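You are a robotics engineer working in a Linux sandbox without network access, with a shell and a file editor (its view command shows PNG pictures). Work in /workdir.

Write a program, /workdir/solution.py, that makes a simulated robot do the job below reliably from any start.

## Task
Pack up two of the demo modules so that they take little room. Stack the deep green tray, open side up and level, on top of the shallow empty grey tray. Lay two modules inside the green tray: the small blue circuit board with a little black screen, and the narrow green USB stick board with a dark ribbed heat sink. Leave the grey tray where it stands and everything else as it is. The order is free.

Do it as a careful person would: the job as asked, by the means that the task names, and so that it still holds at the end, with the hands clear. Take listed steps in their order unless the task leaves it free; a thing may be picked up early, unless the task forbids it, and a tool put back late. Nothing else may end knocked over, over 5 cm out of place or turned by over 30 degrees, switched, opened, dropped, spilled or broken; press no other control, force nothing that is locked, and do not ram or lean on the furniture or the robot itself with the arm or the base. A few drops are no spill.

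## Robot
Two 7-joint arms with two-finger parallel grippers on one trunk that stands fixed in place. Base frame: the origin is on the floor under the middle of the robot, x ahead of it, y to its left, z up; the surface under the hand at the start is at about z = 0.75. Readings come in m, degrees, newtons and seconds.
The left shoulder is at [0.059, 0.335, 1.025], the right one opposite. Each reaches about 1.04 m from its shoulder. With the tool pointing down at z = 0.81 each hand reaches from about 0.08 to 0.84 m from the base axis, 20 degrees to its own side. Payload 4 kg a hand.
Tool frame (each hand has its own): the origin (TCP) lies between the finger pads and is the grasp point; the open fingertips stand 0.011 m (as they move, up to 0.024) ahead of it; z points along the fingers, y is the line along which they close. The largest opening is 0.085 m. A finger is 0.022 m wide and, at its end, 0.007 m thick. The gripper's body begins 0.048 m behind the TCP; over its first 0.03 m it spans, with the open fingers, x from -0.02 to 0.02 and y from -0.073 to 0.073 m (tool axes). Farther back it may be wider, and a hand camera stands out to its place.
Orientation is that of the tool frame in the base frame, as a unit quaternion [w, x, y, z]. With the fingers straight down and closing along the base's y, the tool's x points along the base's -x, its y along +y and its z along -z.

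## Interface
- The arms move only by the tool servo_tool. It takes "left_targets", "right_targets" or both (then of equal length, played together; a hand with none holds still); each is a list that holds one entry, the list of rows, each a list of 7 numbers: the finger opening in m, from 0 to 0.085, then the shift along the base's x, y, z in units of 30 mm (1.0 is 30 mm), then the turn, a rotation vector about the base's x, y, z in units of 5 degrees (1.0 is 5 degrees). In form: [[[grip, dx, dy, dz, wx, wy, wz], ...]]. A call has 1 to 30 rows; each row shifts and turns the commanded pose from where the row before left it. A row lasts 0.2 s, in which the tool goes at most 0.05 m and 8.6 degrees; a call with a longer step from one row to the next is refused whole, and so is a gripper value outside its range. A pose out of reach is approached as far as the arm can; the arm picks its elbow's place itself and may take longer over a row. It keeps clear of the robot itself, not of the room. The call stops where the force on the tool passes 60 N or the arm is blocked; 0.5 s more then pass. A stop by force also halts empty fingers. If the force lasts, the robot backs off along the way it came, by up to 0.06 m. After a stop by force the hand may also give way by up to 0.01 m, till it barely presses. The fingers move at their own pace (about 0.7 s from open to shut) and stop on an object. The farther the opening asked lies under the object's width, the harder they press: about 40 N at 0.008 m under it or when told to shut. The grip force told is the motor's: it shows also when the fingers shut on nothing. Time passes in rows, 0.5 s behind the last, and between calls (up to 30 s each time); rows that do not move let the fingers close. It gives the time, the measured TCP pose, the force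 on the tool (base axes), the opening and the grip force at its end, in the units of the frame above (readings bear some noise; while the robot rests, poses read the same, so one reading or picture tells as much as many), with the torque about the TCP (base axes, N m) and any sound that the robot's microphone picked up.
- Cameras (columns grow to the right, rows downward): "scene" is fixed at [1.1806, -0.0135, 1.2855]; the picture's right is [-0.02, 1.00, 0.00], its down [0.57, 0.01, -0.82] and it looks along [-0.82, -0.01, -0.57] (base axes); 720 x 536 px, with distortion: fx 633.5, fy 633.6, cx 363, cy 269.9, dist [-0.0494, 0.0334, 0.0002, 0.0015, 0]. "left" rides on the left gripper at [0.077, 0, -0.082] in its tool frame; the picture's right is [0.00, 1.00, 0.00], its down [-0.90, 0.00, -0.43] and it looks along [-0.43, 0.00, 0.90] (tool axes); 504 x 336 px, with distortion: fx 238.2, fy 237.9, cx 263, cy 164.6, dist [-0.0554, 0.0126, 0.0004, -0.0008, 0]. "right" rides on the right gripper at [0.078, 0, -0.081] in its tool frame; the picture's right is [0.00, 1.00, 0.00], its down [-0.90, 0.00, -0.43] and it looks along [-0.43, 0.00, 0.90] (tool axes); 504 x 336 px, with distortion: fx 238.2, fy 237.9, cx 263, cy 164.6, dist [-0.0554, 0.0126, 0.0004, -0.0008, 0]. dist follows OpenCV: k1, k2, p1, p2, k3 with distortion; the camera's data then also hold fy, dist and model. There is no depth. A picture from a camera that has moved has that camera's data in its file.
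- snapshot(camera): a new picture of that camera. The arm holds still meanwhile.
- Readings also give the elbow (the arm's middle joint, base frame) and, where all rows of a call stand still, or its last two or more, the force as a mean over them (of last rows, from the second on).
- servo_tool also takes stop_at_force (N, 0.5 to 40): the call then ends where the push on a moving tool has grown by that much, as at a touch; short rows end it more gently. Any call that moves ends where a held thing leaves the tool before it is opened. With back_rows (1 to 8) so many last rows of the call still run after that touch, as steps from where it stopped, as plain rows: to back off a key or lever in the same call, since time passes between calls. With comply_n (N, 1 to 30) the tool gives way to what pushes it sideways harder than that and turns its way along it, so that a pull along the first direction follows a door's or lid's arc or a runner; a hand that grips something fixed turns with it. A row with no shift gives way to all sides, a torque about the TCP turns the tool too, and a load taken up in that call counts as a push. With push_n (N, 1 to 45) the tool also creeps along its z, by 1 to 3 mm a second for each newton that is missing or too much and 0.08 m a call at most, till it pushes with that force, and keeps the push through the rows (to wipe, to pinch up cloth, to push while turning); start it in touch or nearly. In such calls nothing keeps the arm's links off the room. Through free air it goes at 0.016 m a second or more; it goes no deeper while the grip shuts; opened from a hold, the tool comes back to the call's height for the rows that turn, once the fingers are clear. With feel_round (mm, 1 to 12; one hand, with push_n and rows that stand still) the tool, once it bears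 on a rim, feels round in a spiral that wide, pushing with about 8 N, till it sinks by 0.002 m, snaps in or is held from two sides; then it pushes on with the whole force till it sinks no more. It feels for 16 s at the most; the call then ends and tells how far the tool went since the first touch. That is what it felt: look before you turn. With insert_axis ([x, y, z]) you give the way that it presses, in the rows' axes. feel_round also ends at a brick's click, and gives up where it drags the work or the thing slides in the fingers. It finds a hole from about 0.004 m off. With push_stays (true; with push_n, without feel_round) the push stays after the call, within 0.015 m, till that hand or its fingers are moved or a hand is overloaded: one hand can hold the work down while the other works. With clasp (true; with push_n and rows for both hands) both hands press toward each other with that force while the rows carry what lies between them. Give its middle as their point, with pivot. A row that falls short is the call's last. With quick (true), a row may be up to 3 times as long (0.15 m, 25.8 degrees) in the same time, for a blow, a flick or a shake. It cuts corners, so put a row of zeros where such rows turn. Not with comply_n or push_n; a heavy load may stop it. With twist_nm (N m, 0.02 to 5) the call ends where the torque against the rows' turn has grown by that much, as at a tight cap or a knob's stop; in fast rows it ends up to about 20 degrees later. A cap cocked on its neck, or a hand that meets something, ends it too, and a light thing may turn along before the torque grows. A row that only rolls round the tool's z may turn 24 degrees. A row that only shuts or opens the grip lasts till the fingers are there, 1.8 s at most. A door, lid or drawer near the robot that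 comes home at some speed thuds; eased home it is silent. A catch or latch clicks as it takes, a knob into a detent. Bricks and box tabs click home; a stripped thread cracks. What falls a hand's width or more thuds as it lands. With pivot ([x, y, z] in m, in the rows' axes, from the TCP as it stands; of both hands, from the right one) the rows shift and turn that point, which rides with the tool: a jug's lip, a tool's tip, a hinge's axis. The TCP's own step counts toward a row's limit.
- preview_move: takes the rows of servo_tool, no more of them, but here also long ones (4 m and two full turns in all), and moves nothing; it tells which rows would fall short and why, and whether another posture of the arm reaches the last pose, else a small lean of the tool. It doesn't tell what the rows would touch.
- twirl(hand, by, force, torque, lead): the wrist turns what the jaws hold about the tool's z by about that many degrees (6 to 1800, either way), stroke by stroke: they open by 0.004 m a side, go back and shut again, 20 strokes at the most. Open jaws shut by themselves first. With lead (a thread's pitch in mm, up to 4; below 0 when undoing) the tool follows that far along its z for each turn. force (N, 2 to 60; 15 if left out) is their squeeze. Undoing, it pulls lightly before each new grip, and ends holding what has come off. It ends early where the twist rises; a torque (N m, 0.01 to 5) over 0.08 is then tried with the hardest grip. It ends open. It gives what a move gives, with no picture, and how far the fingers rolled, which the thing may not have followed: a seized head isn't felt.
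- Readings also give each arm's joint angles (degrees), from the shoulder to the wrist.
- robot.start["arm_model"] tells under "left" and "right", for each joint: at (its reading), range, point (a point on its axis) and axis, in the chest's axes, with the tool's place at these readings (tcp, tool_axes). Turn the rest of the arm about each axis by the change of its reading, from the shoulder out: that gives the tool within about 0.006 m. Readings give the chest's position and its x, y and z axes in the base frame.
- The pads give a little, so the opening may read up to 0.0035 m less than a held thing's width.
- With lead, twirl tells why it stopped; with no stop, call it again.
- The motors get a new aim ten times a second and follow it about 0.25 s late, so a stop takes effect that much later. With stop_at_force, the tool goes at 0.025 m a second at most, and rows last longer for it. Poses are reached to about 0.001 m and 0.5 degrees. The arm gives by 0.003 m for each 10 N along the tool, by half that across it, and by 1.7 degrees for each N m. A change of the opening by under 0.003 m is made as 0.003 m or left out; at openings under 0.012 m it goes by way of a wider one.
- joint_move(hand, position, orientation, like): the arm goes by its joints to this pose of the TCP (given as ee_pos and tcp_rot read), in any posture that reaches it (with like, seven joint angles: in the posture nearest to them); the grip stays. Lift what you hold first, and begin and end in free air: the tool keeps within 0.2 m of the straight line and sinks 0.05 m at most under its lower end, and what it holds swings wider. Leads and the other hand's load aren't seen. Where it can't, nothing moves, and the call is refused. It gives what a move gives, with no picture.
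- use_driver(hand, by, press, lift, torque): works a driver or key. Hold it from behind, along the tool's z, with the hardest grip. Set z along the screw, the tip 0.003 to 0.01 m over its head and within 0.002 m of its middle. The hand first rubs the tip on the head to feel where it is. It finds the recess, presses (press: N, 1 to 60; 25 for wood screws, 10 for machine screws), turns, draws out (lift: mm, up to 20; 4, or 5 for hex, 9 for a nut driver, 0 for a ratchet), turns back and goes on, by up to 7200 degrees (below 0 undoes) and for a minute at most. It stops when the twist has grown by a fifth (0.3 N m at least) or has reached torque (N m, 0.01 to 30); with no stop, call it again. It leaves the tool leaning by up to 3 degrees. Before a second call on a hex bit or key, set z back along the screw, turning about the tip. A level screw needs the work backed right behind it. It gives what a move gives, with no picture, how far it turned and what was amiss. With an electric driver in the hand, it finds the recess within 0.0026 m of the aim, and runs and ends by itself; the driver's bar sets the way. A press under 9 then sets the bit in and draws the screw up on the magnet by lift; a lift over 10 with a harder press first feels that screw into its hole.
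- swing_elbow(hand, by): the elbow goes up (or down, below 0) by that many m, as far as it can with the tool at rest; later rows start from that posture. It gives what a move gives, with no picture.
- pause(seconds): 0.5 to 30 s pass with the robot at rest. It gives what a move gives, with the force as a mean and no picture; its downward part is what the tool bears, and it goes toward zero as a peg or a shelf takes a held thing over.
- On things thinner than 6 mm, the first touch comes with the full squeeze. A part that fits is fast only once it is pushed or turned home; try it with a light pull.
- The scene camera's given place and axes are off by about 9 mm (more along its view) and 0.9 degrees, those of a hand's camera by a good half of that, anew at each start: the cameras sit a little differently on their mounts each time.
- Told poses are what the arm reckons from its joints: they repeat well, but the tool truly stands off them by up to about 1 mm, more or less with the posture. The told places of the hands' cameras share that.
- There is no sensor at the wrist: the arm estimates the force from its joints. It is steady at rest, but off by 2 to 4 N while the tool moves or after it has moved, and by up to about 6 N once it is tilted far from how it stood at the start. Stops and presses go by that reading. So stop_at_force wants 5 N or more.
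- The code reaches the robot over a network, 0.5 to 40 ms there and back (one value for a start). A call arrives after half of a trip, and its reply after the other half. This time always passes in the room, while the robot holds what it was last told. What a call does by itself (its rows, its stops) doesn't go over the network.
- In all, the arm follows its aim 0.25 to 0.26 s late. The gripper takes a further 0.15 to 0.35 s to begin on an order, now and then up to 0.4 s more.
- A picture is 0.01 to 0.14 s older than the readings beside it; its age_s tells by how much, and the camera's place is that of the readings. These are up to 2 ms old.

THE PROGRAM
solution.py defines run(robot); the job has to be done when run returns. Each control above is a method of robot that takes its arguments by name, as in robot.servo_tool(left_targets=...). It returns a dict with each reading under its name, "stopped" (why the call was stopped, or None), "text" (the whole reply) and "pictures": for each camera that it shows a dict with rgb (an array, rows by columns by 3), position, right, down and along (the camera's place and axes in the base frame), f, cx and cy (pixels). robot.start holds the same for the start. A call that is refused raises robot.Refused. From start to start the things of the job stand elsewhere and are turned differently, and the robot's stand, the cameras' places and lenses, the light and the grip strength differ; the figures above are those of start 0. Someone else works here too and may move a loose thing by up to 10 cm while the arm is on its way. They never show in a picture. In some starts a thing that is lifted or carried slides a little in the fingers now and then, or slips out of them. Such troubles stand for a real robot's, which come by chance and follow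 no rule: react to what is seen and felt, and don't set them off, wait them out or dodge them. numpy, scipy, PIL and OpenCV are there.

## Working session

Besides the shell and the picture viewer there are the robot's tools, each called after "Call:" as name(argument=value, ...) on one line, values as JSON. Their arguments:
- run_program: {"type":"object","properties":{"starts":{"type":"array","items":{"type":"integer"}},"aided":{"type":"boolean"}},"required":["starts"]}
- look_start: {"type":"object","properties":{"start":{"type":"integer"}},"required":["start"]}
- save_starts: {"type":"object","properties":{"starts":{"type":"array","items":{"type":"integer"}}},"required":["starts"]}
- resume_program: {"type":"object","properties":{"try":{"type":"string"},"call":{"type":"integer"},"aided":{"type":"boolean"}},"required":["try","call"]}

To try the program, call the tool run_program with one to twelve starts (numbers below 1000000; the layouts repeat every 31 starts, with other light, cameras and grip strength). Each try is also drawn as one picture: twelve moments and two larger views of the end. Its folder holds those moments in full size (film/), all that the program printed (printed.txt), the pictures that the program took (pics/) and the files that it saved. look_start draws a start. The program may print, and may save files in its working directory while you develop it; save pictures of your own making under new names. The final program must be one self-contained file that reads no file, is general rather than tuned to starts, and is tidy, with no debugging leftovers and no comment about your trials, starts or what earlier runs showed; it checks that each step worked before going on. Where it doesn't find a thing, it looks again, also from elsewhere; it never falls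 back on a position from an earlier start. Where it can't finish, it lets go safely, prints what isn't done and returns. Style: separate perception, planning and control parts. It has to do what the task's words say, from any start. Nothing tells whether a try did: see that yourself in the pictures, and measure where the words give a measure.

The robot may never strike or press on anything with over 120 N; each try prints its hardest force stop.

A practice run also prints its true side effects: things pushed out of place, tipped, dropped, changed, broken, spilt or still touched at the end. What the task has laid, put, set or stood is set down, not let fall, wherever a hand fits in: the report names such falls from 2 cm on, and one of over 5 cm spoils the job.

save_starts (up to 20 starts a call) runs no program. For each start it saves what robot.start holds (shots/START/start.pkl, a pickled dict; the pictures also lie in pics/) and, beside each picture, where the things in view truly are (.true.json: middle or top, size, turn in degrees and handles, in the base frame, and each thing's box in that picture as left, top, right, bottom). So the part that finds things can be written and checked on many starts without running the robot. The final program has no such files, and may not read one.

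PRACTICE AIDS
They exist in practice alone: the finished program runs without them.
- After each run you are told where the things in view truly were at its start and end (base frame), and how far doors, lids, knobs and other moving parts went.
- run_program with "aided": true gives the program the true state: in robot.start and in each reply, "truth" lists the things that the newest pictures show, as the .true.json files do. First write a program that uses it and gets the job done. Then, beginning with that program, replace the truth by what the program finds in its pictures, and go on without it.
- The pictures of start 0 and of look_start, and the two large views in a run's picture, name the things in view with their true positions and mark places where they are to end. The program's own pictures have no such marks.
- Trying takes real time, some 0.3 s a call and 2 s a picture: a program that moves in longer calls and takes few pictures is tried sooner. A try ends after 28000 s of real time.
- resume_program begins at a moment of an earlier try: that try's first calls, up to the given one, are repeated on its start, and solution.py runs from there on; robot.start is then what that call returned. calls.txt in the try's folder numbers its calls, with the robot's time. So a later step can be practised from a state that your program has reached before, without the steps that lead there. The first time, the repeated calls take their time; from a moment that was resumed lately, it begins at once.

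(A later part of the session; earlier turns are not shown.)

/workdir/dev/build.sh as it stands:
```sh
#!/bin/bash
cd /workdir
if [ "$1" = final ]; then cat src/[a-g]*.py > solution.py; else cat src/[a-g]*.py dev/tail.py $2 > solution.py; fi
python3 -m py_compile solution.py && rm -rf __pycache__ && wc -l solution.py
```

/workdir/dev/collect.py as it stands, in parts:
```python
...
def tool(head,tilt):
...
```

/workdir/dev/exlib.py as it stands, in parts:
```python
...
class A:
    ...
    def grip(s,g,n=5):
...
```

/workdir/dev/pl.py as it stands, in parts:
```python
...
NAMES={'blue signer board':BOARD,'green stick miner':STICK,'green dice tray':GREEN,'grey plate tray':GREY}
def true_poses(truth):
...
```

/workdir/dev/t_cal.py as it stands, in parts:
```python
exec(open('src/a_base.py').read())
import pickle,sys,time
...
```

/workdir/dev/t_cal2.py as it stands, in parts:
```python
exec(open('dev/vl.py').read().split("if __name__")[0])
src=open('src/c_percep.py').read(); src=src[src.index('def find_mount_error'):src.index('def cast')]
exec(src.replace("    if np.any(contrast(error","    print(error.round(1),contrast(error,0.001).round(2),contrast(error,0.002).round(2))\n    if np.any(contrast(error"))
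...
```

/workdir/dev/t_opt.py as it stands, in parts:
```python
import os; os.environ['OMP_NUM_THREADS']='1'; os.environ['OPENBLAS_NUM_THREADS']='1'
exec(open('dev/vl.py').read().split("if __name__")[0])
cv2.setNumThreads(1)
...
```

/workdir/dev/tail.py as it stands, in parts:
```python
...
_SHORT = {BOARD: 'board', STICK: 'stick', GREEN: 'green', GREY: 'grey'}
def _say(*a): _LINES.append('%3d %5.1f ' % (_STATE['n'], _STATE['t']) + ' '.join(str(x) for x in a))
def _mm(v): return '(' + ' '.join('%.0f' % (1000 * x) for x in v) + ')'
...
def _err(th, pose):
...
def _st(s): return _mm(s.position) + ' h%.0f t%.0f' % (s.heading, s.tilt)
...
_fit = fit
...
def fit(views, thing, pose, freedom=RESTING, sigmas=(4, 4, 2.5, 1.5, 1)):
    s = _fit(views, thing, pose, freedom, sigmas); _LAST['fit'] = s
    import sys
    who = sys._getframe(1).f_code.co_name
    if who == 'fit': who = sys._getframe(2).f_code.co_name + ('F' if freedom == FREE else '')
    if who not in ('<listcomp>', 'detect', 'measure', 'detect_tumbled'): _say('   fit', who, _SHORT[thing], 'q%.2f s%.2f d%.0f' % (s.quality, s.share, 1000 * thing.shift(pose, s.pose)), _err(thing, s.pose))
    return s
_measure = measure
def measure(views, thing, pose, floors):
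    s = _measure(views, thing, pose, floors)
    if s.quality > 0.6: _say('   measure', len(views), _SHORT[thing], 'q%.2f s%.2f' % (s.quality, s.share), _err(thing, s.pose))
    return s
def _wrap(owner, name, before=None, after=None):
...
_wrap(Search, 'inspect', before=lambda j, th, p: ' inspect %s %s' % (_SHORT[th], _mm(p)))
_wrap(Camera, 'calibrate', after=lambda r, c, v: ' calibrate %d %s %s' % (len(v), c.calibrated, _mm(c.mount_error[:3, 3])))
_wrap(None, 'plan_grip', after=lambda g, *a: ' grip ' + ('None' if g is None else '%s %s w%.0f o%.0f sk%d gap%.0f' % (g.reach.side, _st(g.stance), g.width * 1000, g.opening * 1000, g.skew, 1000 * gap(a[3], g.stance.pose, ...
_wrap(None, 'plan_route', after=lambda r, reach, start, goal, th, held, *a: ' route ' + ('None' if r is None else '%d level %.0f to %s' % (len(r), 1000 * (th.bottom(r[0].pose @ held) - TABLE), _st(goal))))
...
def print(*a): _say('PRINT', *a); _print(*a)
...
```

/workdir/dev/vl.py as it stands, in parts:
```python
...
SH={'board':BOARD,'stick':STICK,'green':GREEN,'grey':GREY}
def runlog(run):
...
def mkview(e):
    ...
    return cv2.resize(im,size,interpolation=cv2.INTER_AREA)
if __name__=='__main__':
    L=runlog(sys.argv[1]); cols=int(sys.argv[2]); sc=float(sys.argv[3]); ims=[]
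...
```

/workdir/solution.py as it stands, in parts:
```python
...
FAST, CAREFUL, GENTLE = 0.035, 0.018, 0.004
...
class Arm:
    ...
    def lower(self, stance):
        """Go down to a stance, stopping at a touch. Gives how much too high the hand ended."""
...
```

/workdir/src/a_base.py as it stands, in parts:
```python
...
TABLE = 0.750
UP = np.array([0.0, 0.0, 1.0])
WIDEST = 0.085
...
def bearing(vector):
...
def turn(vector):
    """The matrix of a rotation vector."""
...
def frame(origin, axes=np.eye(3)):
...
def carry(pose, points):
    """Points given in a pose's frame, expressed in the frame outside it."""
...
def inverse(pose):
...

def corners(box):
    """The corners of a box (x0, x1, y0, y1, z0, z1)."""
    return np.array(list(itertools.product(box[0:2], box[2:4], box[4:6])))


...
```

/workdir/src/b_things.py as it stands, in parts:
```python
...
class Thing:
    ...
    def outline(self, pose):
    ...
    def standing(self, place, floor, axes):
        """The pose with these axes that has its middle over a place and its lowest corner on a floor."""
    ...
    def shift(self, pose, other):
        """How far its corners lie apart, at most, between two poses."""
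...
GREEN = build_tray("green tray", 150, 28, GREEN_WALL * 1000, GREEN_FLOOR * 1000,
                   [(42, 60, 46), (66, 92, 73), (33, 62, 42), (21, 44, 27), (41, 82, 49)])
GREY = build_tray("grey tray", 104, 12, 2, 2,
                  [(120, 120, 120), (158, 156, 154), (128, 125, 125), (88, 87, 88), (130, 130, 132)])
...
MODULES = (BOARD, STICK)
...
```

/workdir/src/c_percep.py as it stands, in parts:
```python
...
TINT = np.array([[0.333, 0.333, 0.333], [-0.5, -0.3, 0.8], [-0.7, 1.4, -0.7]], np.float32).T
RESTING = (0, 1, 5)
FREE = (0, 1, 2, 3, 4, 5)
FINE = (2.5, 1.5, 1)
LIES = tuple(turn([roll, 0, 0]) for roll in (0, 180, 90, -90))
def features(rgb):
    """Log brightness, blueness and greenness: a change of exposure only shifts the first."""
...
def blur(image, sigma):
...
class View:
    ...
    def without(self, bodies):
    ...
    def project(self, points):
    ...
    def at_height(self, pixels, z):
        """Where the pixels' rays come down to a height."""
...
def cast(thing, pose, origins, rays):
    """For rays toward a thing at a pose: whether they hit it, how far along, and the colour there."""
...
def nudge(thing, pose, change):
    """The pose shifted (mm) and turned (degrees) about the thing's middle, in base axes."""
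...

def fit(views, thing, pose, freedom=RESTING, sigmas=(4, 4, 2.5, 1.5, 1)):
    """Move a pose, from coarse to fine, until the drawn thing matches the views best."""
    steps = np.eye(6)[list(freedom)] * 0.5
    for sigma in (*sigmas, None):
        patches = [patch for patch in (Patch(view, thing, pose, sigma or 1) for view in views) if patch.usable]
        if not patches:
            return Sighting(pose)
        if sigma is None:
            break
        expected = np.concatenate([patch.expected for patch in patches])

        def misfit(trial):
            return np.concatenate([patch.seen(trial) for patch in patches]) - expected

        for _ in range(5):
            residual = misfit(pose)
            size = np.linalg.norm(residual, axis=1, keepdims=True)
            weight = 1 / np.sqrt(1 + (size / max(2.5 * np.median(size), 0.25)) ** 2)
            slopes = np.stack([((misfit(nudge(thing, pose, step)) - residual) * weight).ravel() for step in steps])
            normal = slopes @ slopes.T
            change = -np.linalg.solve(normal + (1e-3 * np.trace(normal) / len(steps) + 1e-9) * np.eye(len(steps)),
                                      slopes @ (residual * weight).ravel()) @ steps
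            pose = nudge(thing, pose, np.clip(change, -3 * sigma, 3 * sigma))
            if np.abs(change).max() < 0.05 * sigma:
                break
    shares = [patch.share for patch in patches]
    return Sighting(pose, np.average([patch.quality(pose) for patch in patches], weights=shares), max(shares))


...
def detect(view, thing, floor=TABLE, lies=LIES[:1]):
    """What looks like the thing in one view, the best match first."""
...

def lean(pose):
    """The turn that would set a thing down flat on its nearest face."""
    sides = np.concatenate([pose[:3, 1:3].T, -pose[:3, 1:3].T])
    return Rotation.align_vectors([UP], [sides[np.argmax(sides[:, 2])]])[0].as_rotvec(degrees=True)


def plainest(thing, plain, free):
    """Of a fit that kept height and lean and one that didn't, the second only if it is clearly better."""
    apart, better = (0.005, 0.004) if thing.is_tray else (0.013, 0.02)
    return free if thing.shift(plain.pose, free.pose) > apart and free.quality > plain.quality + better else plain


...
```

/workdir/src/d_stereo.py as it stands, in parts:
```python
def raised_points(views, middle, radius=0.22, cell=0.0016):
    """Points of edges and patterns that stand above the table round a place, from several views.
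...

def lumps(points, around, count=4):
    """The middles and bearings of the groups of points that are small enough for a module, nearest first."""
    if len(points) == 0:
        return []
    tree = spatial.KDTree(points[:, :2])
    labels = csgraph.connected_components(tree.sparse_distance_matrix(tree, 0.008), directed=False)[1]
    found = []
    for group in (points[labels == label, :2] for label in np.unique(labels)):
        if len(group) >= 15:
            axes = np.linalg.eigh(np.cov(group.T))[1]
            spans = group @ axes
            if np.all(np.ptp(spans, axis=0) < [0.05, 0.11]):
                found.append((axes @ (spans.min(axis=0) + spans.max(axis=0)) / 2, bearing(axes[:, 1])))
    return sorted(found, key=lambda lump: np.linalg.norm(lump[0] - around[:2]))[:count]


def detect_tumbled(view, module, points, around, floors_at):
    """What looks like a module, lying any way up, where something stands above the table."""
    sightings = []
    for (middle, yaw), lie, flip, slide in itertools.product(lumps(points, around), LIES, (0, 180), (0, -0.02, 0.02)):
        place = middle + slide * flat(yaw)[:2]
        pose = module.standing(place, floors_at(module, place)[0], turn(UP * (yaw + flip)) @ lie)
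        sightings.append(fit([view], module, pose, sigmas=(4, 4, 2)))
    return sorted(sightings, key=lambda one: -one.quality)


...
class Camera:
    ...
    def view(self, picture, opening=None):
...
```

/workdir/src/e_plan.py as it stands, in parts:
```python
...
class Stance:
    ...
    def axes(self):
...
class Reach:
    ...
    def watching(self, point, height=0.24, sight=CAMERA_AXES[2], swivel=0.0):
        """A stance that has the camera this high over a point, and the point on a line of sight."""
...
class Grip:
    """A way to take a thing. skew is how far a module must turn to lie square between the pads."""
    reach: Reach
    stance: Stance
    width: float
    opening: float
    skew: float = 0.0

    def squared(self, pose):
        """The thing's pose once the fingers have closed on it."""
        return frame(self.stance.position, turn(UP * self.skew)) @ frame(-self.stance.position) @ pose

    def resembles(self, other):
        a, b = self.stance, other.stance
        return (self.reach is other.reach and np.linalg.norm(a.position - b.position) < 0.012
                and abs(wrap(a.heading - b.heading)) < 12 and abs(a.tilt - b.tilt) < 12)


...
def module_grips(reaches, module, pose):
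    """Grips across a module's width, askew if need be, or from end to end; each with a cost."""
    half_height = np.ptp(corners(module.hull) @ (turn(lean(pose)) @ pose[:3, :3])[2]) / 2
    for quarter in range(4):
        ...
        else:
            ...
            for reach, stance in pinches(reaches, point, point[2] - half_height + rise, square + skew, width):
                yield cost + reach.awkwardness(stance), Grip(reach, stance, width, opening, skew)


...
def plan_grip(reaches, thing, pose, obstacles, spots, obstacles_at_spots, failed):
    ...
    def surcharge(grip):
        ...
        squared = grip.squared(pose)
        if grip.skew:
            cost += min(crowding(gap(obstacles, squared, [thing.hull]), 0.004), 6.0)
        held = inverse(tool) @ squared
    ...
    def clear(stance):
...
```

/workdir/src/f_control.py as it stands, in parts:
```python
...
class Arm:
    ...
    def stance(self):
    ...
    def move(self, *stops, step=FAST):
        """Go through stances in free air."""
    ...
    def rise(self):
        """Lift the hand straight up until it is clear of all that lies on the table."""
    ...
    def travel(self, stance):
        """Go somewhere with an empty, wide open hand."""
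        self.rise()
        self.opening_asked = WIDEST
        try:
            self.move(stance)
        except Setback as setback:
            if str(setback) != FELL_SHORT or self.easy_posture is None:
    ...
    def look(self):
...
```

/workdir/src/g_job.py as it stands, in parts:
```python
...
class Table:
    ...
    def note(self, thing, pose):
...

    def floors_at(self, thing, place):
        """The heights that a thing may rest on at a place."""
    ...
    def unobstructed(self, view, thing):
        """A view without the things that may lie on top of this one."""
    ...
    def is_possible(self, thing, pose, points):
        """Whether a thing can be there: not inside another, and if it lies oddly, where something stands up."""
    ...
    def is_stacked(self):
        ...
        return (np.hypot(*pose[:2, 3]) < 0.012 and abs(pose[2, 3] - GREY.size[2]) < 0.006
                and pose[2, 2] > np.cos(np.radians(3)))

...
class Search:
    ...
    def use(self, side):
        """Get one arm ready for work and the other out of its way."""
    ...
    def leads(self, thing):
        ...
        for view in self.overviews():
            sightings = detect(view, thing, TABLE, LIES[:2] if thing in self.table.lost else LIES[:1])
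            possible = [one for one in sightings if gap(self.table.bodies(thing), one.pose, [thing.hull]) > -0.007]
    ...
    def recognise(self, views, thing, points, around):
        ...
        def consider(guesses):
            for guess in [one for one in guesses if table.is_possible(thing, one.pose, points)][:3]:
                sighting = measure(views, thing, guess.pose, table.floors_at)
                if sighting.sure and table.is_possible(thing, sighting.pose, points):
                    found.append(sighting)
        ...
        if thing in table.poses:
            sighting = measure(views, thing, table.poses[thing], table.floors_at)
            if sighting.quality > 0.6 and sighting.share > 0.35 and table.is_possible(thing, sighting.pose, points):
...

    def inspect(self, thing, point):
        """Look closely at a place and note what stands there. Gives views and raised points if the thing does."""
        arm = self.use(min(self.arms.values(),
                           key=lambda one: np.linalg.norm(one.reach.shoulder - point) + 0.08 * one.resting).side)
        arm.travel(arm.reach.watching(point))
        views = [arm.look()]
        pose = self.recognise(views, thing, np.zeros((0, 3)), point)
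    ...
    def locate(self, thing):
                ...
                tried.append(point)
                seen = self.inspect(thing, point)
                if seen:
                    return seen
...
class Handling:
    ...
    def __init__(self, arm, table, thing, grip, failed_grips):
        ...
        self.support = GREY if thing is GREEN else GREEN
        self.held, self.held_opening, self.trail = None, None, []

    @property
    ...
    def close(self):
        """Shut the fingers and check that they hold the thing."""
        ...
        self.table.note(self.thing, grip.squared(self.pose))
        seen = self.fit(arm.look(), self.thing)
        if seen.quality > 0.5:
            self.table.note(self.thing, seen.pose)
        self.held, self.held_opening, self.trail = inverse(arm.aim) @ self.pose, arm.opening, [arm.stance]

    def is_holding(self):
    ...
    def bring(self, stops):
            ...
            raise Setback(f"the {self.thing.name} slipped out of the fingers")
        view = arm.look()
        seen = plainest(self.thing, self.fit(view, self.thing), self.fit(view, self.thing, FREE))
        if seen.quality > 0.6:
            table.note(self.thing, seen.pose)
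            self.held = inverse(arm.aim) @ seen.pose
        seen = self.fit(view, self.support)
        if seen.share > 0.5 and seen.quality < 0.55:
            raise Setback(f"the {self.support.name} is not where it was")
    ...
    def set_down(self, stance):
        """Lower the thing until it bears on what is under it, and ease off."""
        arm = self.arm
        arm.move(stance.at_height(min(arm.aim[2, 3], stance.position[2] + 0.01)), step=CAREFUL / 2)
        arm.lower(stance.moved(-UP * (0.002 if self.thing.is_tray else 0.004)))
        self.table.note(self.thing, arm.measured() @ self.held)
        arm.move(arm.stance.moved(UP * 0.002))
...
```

```bash
cd /workdir; python3 - <<'E'
s=open('src/c_percep.py').read()
s=s.replace("""RESTING = (0, 1, 5)
FREE = (0, 1, 2, 3, 4, 5)
FINE""","FINE")
s=s.replace('''def fit(views, thing, pose, freedom=RESTING, sigmas=(4, 4, 2.5, 1.5, 1)):
    """Move a pose, from coarse to fine, until the drawn thing matches the views best."""
    steps = np.eye(6)[list(freedom)] * 0.5
''','''def fit(views, thing, pose, sigmas=(4, 4, 2.5, 1.5, 1)):
    """Slide and turn a pose at its height, from coarse to fine, until the drawn thing matches the views best."""
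    steps = np.eye(6)[[0, 1, 5]] * 0.5
''')
i=s.index('def plainest(')
s=s[:i].rstrip()+'\n'
open('src/c_percep.py','w').write(s)

s=open('src/d_stereo.py').read()
new='''def fit_relief(thing, pose, points, eye):
    """The pose with the height and lean that bring a thing's upper faces to the raised points."""
    rays = points[:, None] + 0.002 * np.array([np.zeros(3), *map(flat, range(0, 360, 90))]) - eye
    hit, depth, _ = cast(thing, pose, eye, rays)
    tops = np.where(hit, eye[2] + rays[..., 2] * depth, 0).max(axis=1)
    middle = thing.middle(pose)
    used = tops > (middle[2] if thing.is_tray else 0)
    if used.sum() < 30:
        return pose
    terms = np.column_stack([np.ones(used.sum()), (points[used] - middle)[:, :2] / 0.03])
    rise, *slopes = optimize.least_squares(
        lambda plane: np.append(terms @ plane - 1000 * (points[:, 2] - tops)[used], plane[1:]),
        np.zeros(3), loss="soft_l1").x
    along_x, along_y = np.degrees(np.arctan(np.divide(slopes, 30)))
    return nudge(thing, pose, np.array([*(rise * (eye - middle) / (eye - middle)[2]), along_y, -along_x, 0]))


def measure(views, thing, pose, points, floors_at):
    """The full pose of a thing; floors_at gives the heights that it may rest on at a place."""
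    eye = np.mean([view.pose[:3, 3] for view in views], axis=0)
    sighting = fit(views, thing, pose)
    for _ in range(4):
        pose = fit_relief(thing, sighting.pose, points, eye)
        if thing.shift(pose, sighting.pose) < 0.003:
            break
        sighting = fit(views, thing, pose, FINE)
    middle, tipping = thing.middle(pose), lean(pose)
    for floor in floors_at(thing, middle):
        resting = thing.standing(middle, floor, turn(tipping) @ pose[:3, :3])
        if abs(thing.middle(resting) - middle)[2] < 0.006 and np.linalg.norm(tipping) < (2.5 if thing.is_tray else 9):
            return fit(views, thing, resting, FINE)
    return sighting


def follow_slide(before, after, thing, held):
    """The pose in the tool frame of a held thing that had the pose held in an earlier view.

    Between flat pads it can only slide along them and turn about the line on which they close.
    """
    old, new = (np.clip(128 + 120 * (level - blur(level, 5)), 0, 255).astype(np.uint8)
                for level in (features(view.rgb)[..., 0] for view in (before, after)))
    pose, eye = before.tool @ held, before.pose[:3, 3]
    on_thing = before.open > before.without([thing.outline(pose)]).open + 0.99
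    marks = cv2.goodFeaturesToTrack(old, 80, 0.03, 6, mask=cv2.erode(on_thing.astype(np.uint8), np.ones((15, 15))))
    if marks is None:
        return held
    moved = cv2.calcOpticalFlowPyrLK(old, new, marks, None, winSize=(19, 19))[0]
    back = cv2.calcOpticalFlowPyrLK(new, old, moved, None, winSize=(19, 19))[0]
    rays = before.rays(marks[:, 0])
    hit, depth, _ = cast(thing, pose, eye, rays)
    good = hit & (np.linalg.norm(back - marks, axis=2)[:, 0] < 1)
    points = carry(inverse(before.tool), eye + rays[good] * depth[good, None])

    def slide(amounts):
        return frame([amounts[0] / 1000, 0, amounts[1] / 1000], turn([0, amounts[2], 0]))

    def misfit(amounts):
        return np.append(before.project(carry(before.tool @ slide(amounts), points)) - moved[good, 0], 0.1 * amounts)

    best = optimize.least_squares(misfit, np.zeros(3), loss="soft_l1", f_scale=0.5)
    agreeing = np.linalg.norm(best.fun[:-3].reshape(-1, 2), axis=1) < 2.5
    return slide(best.x) @ held if agreeing.sum() >= max(6, 0.6 * len(points)) else held


def lumps('''
s=s.replace("def lumps(",new,1)
s=s.replace("fit([view], module, pose, sigmas=(4, 4, 2))","fit([view], module, pose, (4, 4, 2))")
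open('src/d_stereo.py','w').write(s)
E
cat > dev/t_rel.py <<'E'
exec(open('dev/vl.py').read().split("if __name__")[0])
def rep(th,p): return '%s yaw%.0f pitch%.1f roll%.1f'%((th.middle(p)*1000).round(),bearing(p[:3,0]),np.degrees(np.arcsin(p[2,0])),np.degrees(np.arctan2(p[2,1],p[2,2])))
def surveys(L):
    V=L['views']; i=0
    while i+6<=len(V):
        g=V[i:i+6]
        if g[-1]['n']-g[0]['n']==10 and np.ptp([e['tool'][2,3] for e in g])<0.004 and len({e['side'] for e in g})==1 and np.linalg.norm(g[1]['tool'][:3,3]-g[0]['tool'][:3,3])<0.04: yield g; i+=6
        else: i+=1
if __name__=='__main__':
  for run in sys.argv[1:]:
    L=runlog(run)
    for g in surveys(L):
        V=[mkview(e) for e in g]; mid=V[0].at_height(np.array([263.,165.]),TABLE+0.01)
        P=raised_points(V,mid); eye=np.mean([v.pose[:3,3] for v in V],0)
        TP=true_poses(g[0]['truth']); T={NAMES[t['name']]:t for t in g[0]['truth'] if t['name'] in NAMES and 'centre' in t}
        for th,p in TP.items():
            if np.linalg.norm((th.middle(p)-mid)[:2])>0.15 or (th is GREY and np.linalg.norm((TP.get(GREEN,np.eye(4))-p)[:2,3])<0.1): continue
            W=[v.without([o.outline(TP[o]) for o in MODULES if o in TP]) for v in V] if th is GREEN else V
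            s=fit(W,th,p); 
            for k in range(4):
                q=fit_relief(th,s.pose,P,eye)
                if th.shift(q,s.pose)<0.003: break
                s=fit(W,th,q,FINE)
            print(run,g[0]['n'],th.name[:5],'q%.2f'%s.quality,k,rep(th,q),'dz %.1f'%(1000*(th.middle(q)[2]-T[th]['centre'][2])),'T',T[th]['tilt'])
E
python3 dev/t_rel.py 12_21 12_3 12_16 11_0
```

```text
Traceback (most recent call last):
  File "/workdir/dev/t_rel.py", line 1, in <module>
    exec(open('dev/vl.py').read().split("if __name__")[0])
    ~~~~^^^^^^^^^^^^^^^^^^^^^^^^^^^^^^^^^^^^^^^^^^^^^^^^^^
  File "<string>", line 2, in <module>
  File "<string>", line 3, in <module>
  File "src/g_job.py", line 238, in <module>
    class Handling:
  File "src/g_job.py", line 250, in Handling
    def fit(self, view, thing, freedom=RESTING):
                                       ^^^^^^^
NameError: name 'RESTING' is not defined
```

```bash
cd /workdir; python3 - <<'E'
s=open('src/g_job.py').read()
def rp(a,b,n=1):
    global s
    assert s.count(a)>=1,a
    s=s.replace(a,b)
rp('''    def fit(self, view, thing, freedom=RESTING):
        return fit([self.table.unobstructed(view, thing)], thing, self.table.poses[thing], freedom)
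''','''    def fit(self, view, thing):
        return fit([self.table.unobstructed(view, thing)], thing, self.table.poses[thing])
''')
rp('''        self.held, self.held_opening, self.trail = None, None, []
''','''        self.held, self.held_opening, self.first_hold, self.trail = None, None, None, []
''')
rp('''        seen = self.fit(arm.look(), self.thing)
        if seen.quality > 0.5:
            self.table.note(self.thing, seen.pose)
        self.held, self.held_opening, self.trail = inverse(arm.aim) @ self.pose, arm.opening, [arm.stance]
''','''        view = arm.look()
        seen = self.fit(view, self.thing)
        if seen.quality > 0.5:
            self.table.note(self.thing, seen.pose)
        self.held, self.held_opening, self.trail = inverse(view.tool) @ self.pose, arm.opening, [arm.stance]
        self.first_hold = view, self.held
''')
rp('''        seen = plainest(self.thing, self.fit(view, self.thing), self.fit(view, self.thing, FREE))
        if seen.quality > 0.6:
            table.note(self.thing, seen.pose)
            self.held = inverse(arm.aim) @ seen.pose
''','''        self.held = follow_slide(self.thing, *self.first_hold, view)
        table.note(self.thing, arm.aim @ self.held)
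''')
rp('''            for guess in [one for one in guesses if table.is_possible(thing, one.pose, points)][:3]:
                sighting = measure(views, thing, guess.pose, table.floors_at)
''','''            for guess in guesses[:4]:
                sighting = measure(views, thing, guess.pose, points, table.floors_at)
''')
rp("measure(views, thing, table.poses[thing], table.floors_at)","measure(views, thing, table.poses[thing], points, table.floors_at)")
rp('''    def inspect(self, thing, point):
        """Look closely at a place and note what stands there. Gives views and raised points if the thing does."""
        arm = self.use(min(self.arms.values(),
                           key=lambda one: np.linalg.norm(one.reach.shoulder - point) + 0.08 * one.resting).side)
        arm.travel(arm.reach.watching(point))
''','''    def nearest_arm(self, point):
        return self.use(min(self.arms.values(),
                            key=lambda one: np.linalg.norm(one.reach.shoulder - point) + 0.08 * one.resting).side)

    def is_worth_a_visit(self, thing, point):
        """Away from the green tray tall things may stand, so a lead there is first checked from high above."""
        middle = self.table.poses[GREEN][:3, 3] if GREEN in self.table.poses else [0.6, 0.0, TABLE]
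        if np.linalg.norm(point - middle) < 0.45:
            return True
        arm = self.nearest_arm(point)
        arm.travel(arm.reach.watching(point, 0.42))
        return any(one.sure and np.linalg.norm(thing.middle(one.pose) - point) < 0.1
                   for one in detect(arm.look(), thing, TABLE, self.table.lies(thing)))

    def inspect(self, thing, point):
        """Look closely at a place and note what stands there. Gives views and raised points if the thing does."""
        arm = self.nearest_arm(point)
        arm.travel(arm.reach.watching(point))
''')
rp('''                seen = self.inspect(thing, point)
''','''                seen = self.is_worth_a_visit(thing, point) and self.inspect(thing, point)
''')
rp("detect(view, thing, TABLE, LIES[:2] if thing in self.table.lost else LIES[:1])","detect(view, thing, TABLE, self.table.lies(thing))")
rp('''    def floors_at(self''','''    def lies(self, thing):
        """The ways up that are worth looking for from afar."""
        return LIES[:2] if thing in self.lost else LIES[:1]

    def floors_at(self''')
open('src/g_job.py','w').write(s)

s=open('src/d_stereo.py').read()
rp('''def follow_slide(before, after, thing, held):
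    """The pose in the tool frame of a held thing that had the pose held in an earlier view.
''','''def follow_slide(thing, before, held, after):
    """A held thing's pose in the tool frame, from its pose held in one view and how it has moved by a later one.
''')
open('src/d_stereo.py','w').write(s)

s=open('src/f_control.py').read()
rp('''        """Go somewhere with an empty, wide open hand."""
        self.rise()
        self.opening_asked = WIDEST
        try:
            self.move(stance)
''','''        """Go somewhere with an empty, wide open hand, crossing the table at the greater of the two heights."""
        self.rise()
        self.opening_asked = WIDEST
        low, high = sorted((self.stance, stance), key=lambda one: one.position[2])
        corner = [low.at_height(high.position[2])] if high.position[2] > low.position[2] + 0.06 else []
        try:
            self.move(*corner, stance)
''')
open('src/f_control.py','w').write(s)

s=open('src/e_plan.py').read()
rp('''    """A way to take a thing. skew is how far a module must turn to lie square between the pads."""
    reach: Reach
    stance: Stance
    width: float
    opening: float
    skew: float = 0.0

    def squared(self, pose):
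        """The thing's pose once the fingers have closed on it."""
        return frame(self.stance.position, turn(UP * self.skew)) @ frame(-self.stance.position) @ pose
''','''    """A way to take a thing: its width between the pads, and how wide they open to get round it."""
    reach: Reach
    stance: Stance
    width: float
    opening: float

    def squared(self, pose):
        """The thing's pose once the closing fingers have turned it square between them."""
        twist = turn(alignment(pose[:3, :3].T, self.stance.axes[:, 1]))
        return frame(self.stance.position, twist) @ frame(-self.stance.position) @ pose
''')
rp("Grip(reach, stance, width, opening, skew)","Grip(reach, stance, width, opening)")
rp('''        if grip.skew:
            cost +=''','''        if not thing.is_tray and thing.shift(squared, pose) > 0.002:
            cost +=''')
open('src/e_plan.py','w').write(s)

s=open('src/c_percep.py').read()
i=s.index('def lean(')
s=s[:i].rstrip()+'\n'
open('src/c_percep.py','w').write(s)
s=open('src/a_base.py').read()
rp('''def corners(box):''','''def alignment(axes, direction):
    """The least turn that lays one of some axes along a direction."""
    ways = np.concatenate([axes, -axes])
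    return Rotation.align_vectors([direction], [ways[np.argmax(ways @ direction)]])[0].as_rotvec(degrees=True)


def lean(pose):
    """The turn that would set a thing down flat on its nearest long face."""
    return alignment(pose[:3, 1:3].T, UP)


def corners(box):''')
open('src/a_base.py','w').write(s)
E
python3 dev/t_rel.py 12_21 12_3 12_16 11_0
```

```text
12_21 6 green q0.96 0 [704.  21. 765.] yaw-134 pitch-0.0 roll-0.5 dz 0.6 T 0
12_21 18 blue  q0.95 0 [903. 128. 758.] yaw81 pitch0.4 roll-0.2 dz -0.6 T 0
12_21 52 green q0.96 0 [704.  21. 764.] yaw-134 pitch-0.0 roll0.0 dz -0.1 T 0
12_21 52 blue  q0.96 0 [723.   4. 759.] yaw46 pitch-0.2 roll0.5 dz -1.0 T 0
12_21 64 USB s q0.94 0 [720. 260. 758.] yaw90 pitch0.5 roll0.4 dz 0.4 T 90
12_21 80 green q0.96 0 [704.  21. 765.] yaw-134 pitch-0.0 roll-0.2 dz 0.8 T 0
12_21 80 blue  q0.96 0 [723.   4. 761.] yaw46 pitch0.2 roll0.1 dz 0.5 T 0
12_21 92 USB s q0.95 0 [784. 225. 760.] yaw127 pitch-0.4 roll-0.3 dz 1.8 T 90
12_21 123 green q0.95 0 [704.  21. 765.] yaw-134 pitch-0.2 roll-0.4 dz 0.8 T 0
12_21 123 blue  q0.96 0 [723.   4. 760.] yaw46 pitch0.1 roll0.8 dz 0.1 T 0
12_21 123 USB s q0.92 2 [701.  80. 773.] yaw-169 pitch-18.8 roll-13.8 dz -0.2 T 71
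12_21 135 green q0.94 0 [704.  23. 765.] yaw-134 pitch-0.4 roll-0.5 dz 1.2 T 0
12_21 135 blue  q0.95 0 [723.   4. 761.] yaw46 pitch0.0 roll-1.1 dz 0.6 T 0
12_21 135 USB s q0.89 1 [701.  80. 773.] yaw-170 pitch-17.9 roll-9.4 dz 0.4 T 71
12_21 147 USB s q0.91 1 [700.  81. 773.] yaw-170 pitch-17.3 roll-11.0 dz -0.4 T 71
12_21 159 green q0.92 1 [704.  20. 767.] yaw-134 pitch0.5 roll-0.1 dz 2.6 T 0
12_21 159 blue  q0.95 0 [723.   3. 761.] yaw46 pitch-0.3 roll1.4 dz 1.2 T 0
12_21 159 USB s q0.88 2 [700.  79. 773.] yaw-169 pitch-19.5 roll-14.5 dz 0.2 T 71
12_21 171 green q0.90 1 [705.  22. 768.] yaw-133 pitch-0.0 roll2.1 dz 3.9 T 0
12_21 171 blue  q0.88 0 [722.   4. 760.] yaw46 pitch0.0 roll0.0 dz 0.0 T 0
12_21 171 USB s q0.87 2 [699.  80. 772.] yaw-170 pitch-17.6 roll-10.9 dz -1.1 T 71
12_21 183 green q0.95 0 [705.  22. 765.] yaw-134 pitch-1.1 roll0.2 dz 1.0 T 0
12_21 183 blue  q0.90 0 [724.   4. 760.] yaw46 pitch-0.6 roll0.2 dz -0.4 T 0
12_21 183 USB s q0.86 1 [702.  81. 773.] yaw-171 pitch-17.0 roll-9.0 dz -0.4 T 71
12_21 250 green q0.92 1 [702.  22. 766.] yaw-134 pitch-1.1 roll-0.2 dz 1.6 T 0
12_21 250 blue  q0.96 0 [722.   5. 761.] yaw46 pitch0.7 roll0.0 dz 0.9 T 0
12_21 250 USB s q0.92 2 [699.  80. 774.] yaw-169 pitch-19.0 roll-14.8 dz 1.0 T 71
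12_21 262 grey  q0.89 0 [ 755. -301.  757.] yaw113 pitch0.6 roll1.3 dz 0.6 T 0
12_21 295 green q0.91 1 [ 779. -292.  779.] yaw-172 pitch0.0 roll-0.4 dz 3.5 T 0
12_21 295 blue  q0.95 0 [ 781. -316.  774.] yaw7 pitch1.0 roll-0.1 dz 2.2 T 0
12_21 295 USB s q0.07 3 [ 754. -244.  784.] yaw-45 pitch-1.4 roll2.9 dz 12.2 T 90
12_21 329 green q0.95 0 [ 755. -303.  777.] yaw-157 pitch-0.0 roll-0.2 dz 1.1 T 0
12_21 329 blue  q0.95 0 [ 763. -326.  773.] yaw22 pitch-0.2 roll-0.6 dz 1.0 T 0
12_21 329 USB s q0.22 1 [ 741. -273.  778.] yaw-17 pitch15.1 roll-3.2 dz 5.9 T 90
12_3 6 green q0.95 1 [613.   5. 765.] yaw78 pitch1.5 roll0.8 dz 1.5 T 0
12_3 6 blue  q0.91 1 [762.  22. 754.] yaw82 pitch-6.1 roll-2.6 dz -5.0 T 0
12_3 18 blue  q0.94 0 [761.  24. 758.] yaw84 pitch1.0 roll0.7 dz -1.4 T 0
12_3 52 green q0.95 1 [612.   5. 766.] yaw78 pitch1.7 roll0.6 dz 1.5 T 0
12_3 52 blue  q0.94 0 [642.  21. 761.] yaw79 pitch0.7 roll-0.5 dz 1.4 T 0
12_3 67 USB s q0.95 0 [620. 211. 758.] yaw90 pitch0.2 roll0.7 dz 0.2 T 90
12_3 101 green q0.96 0 [612.   7. 765.] yaw79 pitch0.7 roll0.3 dz 0.5 T 0
12_3 101 blue  q0.96 0 [642.  22. 760.] yaw80 pitch0.8 roll-0.2 dz 0.0 T 0
12_3 101 USB s q0.95 0 [588.   4. 760.] yaw79 pitch0.2 roll1.7 dz -0.1 T 90
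12_3 114 grey  q0.90 0 [ 499. -218.  757.] yaw-120 pitch-0.9 roll-0.1 dz 0.5 T 0
12_3 147 green q0.95 1 [562. -90. 765.] yaw71 pitch1.4 roll0.6 dz 0.9 T 0
12_3 147 grey  q0.85 1 [ 497. -215.  755.] yaw-119 pitch1.5 roll-1.3 dz -1.1 T 0
12_3 147 blue  q0.94 0 [595. -79. 761.] yaw72 pitch0.5 roll-0.4 dz 0.8 T 0
12_3 147 USB s q0.94 0 [556. -63. 761.] yaw74 pitch1.8 roll1.7 dz 1.2 T 90
12_3 159 green q0.94 1 [565. -93. 767.] yaw70 pitch0.6 roll0.5 dz 3.4 T 0
12_3 159 grey  q0.87 1 [ 498. -218.  757.] yaw-120 pitch-1.5 roll-0.9 dz 1.2 T 0
12_3 193 green q0.94 1 [ 497. -215.  777.] yaw61 pitch1.2 roll0.6 dz 1.0 T 0
12_3 193 blue  q0.94 0 [ 532. -210.  773.] yaw62 pitch0.2 roll-0.6 dz 1.0 T 0
12_3 193 USB s q0.94 0 [ 496. -188.  773.] yaw64 pitch1.7 roll2.3 dz 1.1 T 90
12_16 6 green q0.96 0 [586. -57. 765.] yaw120 pitch0.7 roll0.3 dz 1.5 T 0
12_16 21 blue  q0.94 0 [927. 177. 760.] yaw-63 pitch0.8 roll2.1 dz 0.7 T 0
12_16 55 green q0.97 0 [590. -60. 764.] yaw120 pitch-0.7 roll0.0 dz 0.3 T 0
12_16 55 blue  q0.96 0 [609. -46. 760.] yaw-60 pitch1.0 roll1.6 dz 0.1 T 0
12_16 67 USB s q0.94 0 [622. 158. 757.] yaw90 pitch0.0 roll-5.7 dz -0.7 T 90
12_16 101 green q0.96 0 [590. -60. 764.] yaw120 pitch-0.7 roll-0.0 dz 0.1 T 0
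12_16 101 blue  q0.96 0 [609. -46. 760.] yaw-60 pitch1.1 roll0.4 dz -0.1 T 0
12_16 101 USB s q0.95 0 [556. -66. 760.] yaw123 pitch-0.4 roll1.0 dz -0.3 T 90
12_16 114 grey  q0.91 0 [ 658. -308.  757.] yaw-108 pitch-0.5 roll-1.1 dz 0.7 T 0
12_16 148 green q0.96 0 [ 658. -310.  775.] yaw73 pitch0.0 roll0.2 dz -0.8 T 0
12_16 148 blue  q0.96 0 [ 681. -315.  771.] yaw-106 pitch-0.4 roll1.1 dz -0.8 T 0
12_16 148 USB s q0.96 1 [ 631. -290.  771.] yaw75 pitch1.1 roll4.9 dz -0.9 T 90
11_0 6 green q0.97 1 [594.   4. 765.] yaw-175 pitch-0.2 roll-1.6 dz 1.0 T 0
11_0 18 USB s q0.95 0 [621. 161. 756.] yaw90 pitch-0.3 roll2.4 dz -1.6 T 90
```

```bash
cd /workdir; sed -i 's/(2.5 if thing.is_tray else 9)/(3.5 if thing.is_tray else 9)/' src/d_stereo.py; sed -i 's/np.cos(np.radians(3)))/np.cos(np.radians(3.5)))/' src/g_job.py
cat > dev/t_slide.py <<'E'
exec(open('dev/vl.py').read().split("if __name__")[0])
import re
_ls=optimize.least_squares
info={}
def ls(f,x,**k):
    r=_ls(f,x,**k); info['x']=r.x; e=np.linalg.norm(r.fun[:-3].reshape(-1,2),axis=1); info['n']=(len(e),int((e<2.5).sum())); return r
optimize.least_squares=ls
for run in sys.argv[1:]:
    L=runlog(run); a=run.split('_'); txt=open('runs/%03d_start%s/log.txt'%(int(a[0]),a[1])).read().split('\n')
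    E={e['n']:e for e in L['views']}; conf=[]
    for l in txt:
        m=re.match(r'\s*(\d+)\s+\S+\s+fit (close|bring|confirm) (\w+)',l)
        if not m: continue
        n,kind,nm=int(m[1]),m[2],m[3]
        if kind=='confirm': conf.append(n); continue
        if kind=='close':
            th=SH[nm]; v0=mkview(E[n]); held=inverse(v0.tool)@E[n]['poses'][nm]; seen=set()
            for c in conf[-2:]:
                v=mkview(E[c]); info.clear(); h=follow_slide(th,v0,held,v); true=inverse(v.tool)@v0.tool@held
                print(run,nm,'  fake',c,(true-held)[:3,3].round(3)*1000,info.get('x',np.zeros(3)).round(1),info.get('n'),'err %.1f'%(1000*th.shift(h,true)))
        elif n not in seen:
            seen.add(n); info.clear(); h=follow_slide(th,v0,held,mkview(E[n])); print(run,th.name[:5],n,info.get('x',np.zeros(3)).round(1),info.get('n'),'moved %.1f'%(1000*th.shift(h,held)))
E
python3 dev/t_slide.py 12_21 12_3 12_16
```

```text
12_21 board   fake 33 [-13.   0.  22.] [-11.8  18.7   2.3] (23, 21) err 3.9
12_21 board   fake 36 [ 0. -0. -1.] [-0.2  0.6 -1.7] (25, 25) err 2.1
12_21 blue  41 [-0.   0.   0.1] (25, 25) moved 0.1
12_21 blue  43 [-0.1 -0.1  0.5] (25, 25) moved 0.2
12_21 stick   fake 107 [-4.  0. 27.] [0. 0. 0.] (0, 0) err 27.1
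12_21 stick   fake 110 [-0.  0.  0.] [-0.   0.1  0.1] (24, 24) err 0.3
12_21 USB s 115 [-0.5  0.7 -0.2] (26, 25) moved 1.1
12_21 green   fake 277 [-1.  1. 38.] [  2.7 -14.5   3.8] (2, 1) err 38.3
12_21 green   fake 280 [-0.  0. -0.] [ 0.2  0.5 -2.3] (60, 57) err 3.8
12_21 green 285 [0.  0.4 0. ] (80, 80) moved 0.5
12_21 green 287 [0.1 0.5 0. ] (78, 77) moved 0.6
12_21 green   fake 310 [-0.  0. 38.] [-11.5  20.1  -0.7] (3, 2) err 38.4
12_21 green   fake 313 [-0.  0.  0.] [-0.5  2.2 -0.8] (70, 70) err 3.2
12_21 green 318 [-0.   0.4  0. ] (72, 72) moved 0.4
12_21 green 320 [ 0.   0.4 -0.1] (71, 71) moved 0.5
12_3 board   fake 33 [-11.   0.  22.] [-9.8 21.7 -2. ] (12, 4) err 24.8
12_3 board   fake 36 [ 1.  0. -1.] [-0.  -1.3  2. ] (25, 0) err 1.5
12_3 blue  41 [-0.   0.1 -0.1] (24, 24) moved 0.2
12_3 blue  43 [ 0.1  0.1 -0.4] (25, 25) moved 0.3
12_3 stick   fake 82 [ 1. -0. 28.] [0. 0. 0.] (0, 0) err 27.7
12_3 stick   fake 85 [ 0. -1.  0.] [-2.7  3.4 -1.7] (12, 7) err 1.0
12_3 USB s 90 [ 0.3 -0.3  0. ] (25, 25) moved 0.4
12_3 USB s 92 [-0.3  0.2  2.7] (14, 13) moved 3.3
12_3 green   fake 129 [ 0.  3. 38.] [ 14.4  14.2 -22. ] (6, 0) err 38.1
12_3 green   fake 132 [-0.  0. -0.] [ 1.3 -1.5 -0.7] (77, 76) err 2.6
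12_3 green 137 [-0.2  0.9  0.3] (78, 78) moved 1.3
12_3 green   fake 174 [ 0.  0. 37.] [ 5.1 -1.8  4.9] (2, 1) err 37.5
12_3 green   fake 177 [ 0.  0. -0.] [ 0.1  2.3 -1.4] (79, 74) err 4.6
12_3 green 182 [-0.1  0.5  0.1] (80, 80) moved 0.7
12_3 green 184 [-0.1  0.7  0.1] (79, 78) moved 0.9
12_16 board   fake 36 [-18.  -0.  18.] [-17.8  17.9  -1. ] (26, 4) err 25.9
12_16 board   fake 39 [-0. -0.  0.] [-0.  -0.5 -0.1] (30, 0) err 0.2
12_16 blue  44 [-0.1  0.1  0. ] (30, 30) moved 0.1
12_16 blue  46 [-0.   0.   0.1] (30, 30) moved 0.1
12_16 stick   fake 82 [-0.  1. 27.] [0. 0. 0.] (0, 0) err 27.1
12_16 stick   fake 85 [ 0. -0. -0.] [ 1.8 -5.   2.5] (5, 2) err 0.4
12_16 USB s 90 [ 0.2 -0.2 -0. ] (31, 31) moved 0.3
12_16 USB s 92 [ 1.1 -1.1  0. ] (16, 16) moved 1.5
12_16 green   fake 129 [ 1. -1. 38.] [ 2.4 -6.8  1.3] (7, 1) err 38.0
12_16 green   fake 132 [-0. -0. -1.] [-0.3 -1.   0. ] (77, 77) err 1.0
12_16 green 137 [-0.1  1.5  0.2] (76, 74) moved 1.8
12_16 green 139 [-0.2  1.7  0.3] (69, 69) moved 2.1
```

```bash
cd /workdir; python3 - <<'E'
s=open('src/g_job.py').read()
def rp(a,b,n=1):
    global s
    assert s.count(a)>=1,a
    s=s.replace(a,b)
rp('''        arm.move(stance.at_height(min(arm.aim[2, 3], stance.position[2] + 0.01)), step=CAREFUL / 2)
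        arm.lower(stance.moved(-UP * (0.002 if self.thing.is_tray else 0.004)))
''','''        past = stance.moved(-UP * (0.002 if self.thing.is_tray else 0.004))
        if arm.lower(past) > 0.012:
            arm.lower(past)
''')
rp('''        """Lower the thing until it bears on what is under it, and ease off."""''','''        """Lower the thing until it bears on what is under it, and ease off. An early touch is felt twice."""''')
open('src/g_job.py','w').write(s)
s=open('dev/tail.py').read()
rp('''def fit(views, thing, pose, freedom=RESTING, sigmas=(4, 4, 2.5, 1.5, 1)):
    s = _fit(views, thing, pose, freedom, sigmas)''','''def fit(views, thing, pose, sigmas=(4, 4, 2.5, 1.5, 1)):
    s = _fit(views, thing, pose, sigmas)''')
rp(" + ('F' if freedom == FREE else '')","")
rp('''def measure(views, thing, pose, floors):
    s = _measure(views, thing, pose, floors)
    if s.quality > 0.6:''','''_follow = follow_slide
def follow_slide(th, before, held, after):
    h = _follow(th, before, held, after)
    _say('   slide', _SHORT[th], 'LOST' if h is held else '%.0f' % (1000 * th.shift(h, held)), _err(th, after.tool @ h))
    return h
def measure(views, thing, pose, points, floors):
    s = _measure(views, thing, pose, points, floors)
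    if s.quality > 0.6:''')
rp("'%s %s w%.0f o%.0f sk%d gap%.0f' % (g.reach.side, _st(g.stance), g.width * 1000, g.opening * 1000, g.skew,","'%s %s w%.0f o%.0f sq%.0f gap%.0f' % (g.reach.side, _st(g.stance), g.width * 1000, g.opening * 1000, 1000 * a[1].shift(a[2], g.squared(a[2])),")
rp("_wrap(Camera,","_wrap(Search, 'is_worth_a_visit', after=lambda r, s, th, p: None if r else ' glance rejected ' + _mm(p))\n_wrap(Camera,")
open('dev/tail.py','w').write(s)
E
cat > dev/sum.py <<'E'
# usage: sum.py RUN : short digest of the logs of one run
import sys,glob,re
for d in sorted(glob.glob('runs/%03d_start*'%int(sys.argv[1])),key=lambda d:int(d.split('start')[1])):
    try: L=open(d+'/log.txt').read().split('\n')
    except Exception: print(d,'no log'); continue
    print('==',d,L[-2])
    for l in L:
        m=re.search(r'E\((-?\d+) (-?\d+) (-?\d+)\)(-?\d+)',l); big=False
        if m:
            e=max(abs(int(m[i])) for i in (1,2,3)); y=abs(int(m[4]))
            big=(e>5 or y>5) and not 'bring' in l and not re.search('q0.[0-6]|q-',l)
        sl=re.search(r'slide \w+ (\w+)',l)
        lo=re.search(r'lowered (\S+)',l)
        if big or ('PRINT' in l and 'Done' not in l) or 'Traceback' in l or 'Error' in l or 'glance' in l or 'None' in l or (' grip ' in l and len(sys.argv)>2) or (sl and (sl[1]=='LOST' or int(sl[1])>3)) or ('reply' in l and 'as much as was asked' not in l and 'left the tool' not in l) or (lo and float(lo[1])>7) or (re.search(r'level (\d+)',l) and int(re.search(r'level (\d+)',l)[1])>42) or 'False' in l or re.search(r'\[\d\d+s\]',l): print(l[:150])
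E
dev/build.sh dev; python3 -c "import ast;ast.parse(open('solution.py').read())"
```

```text
1629 solution.py
```

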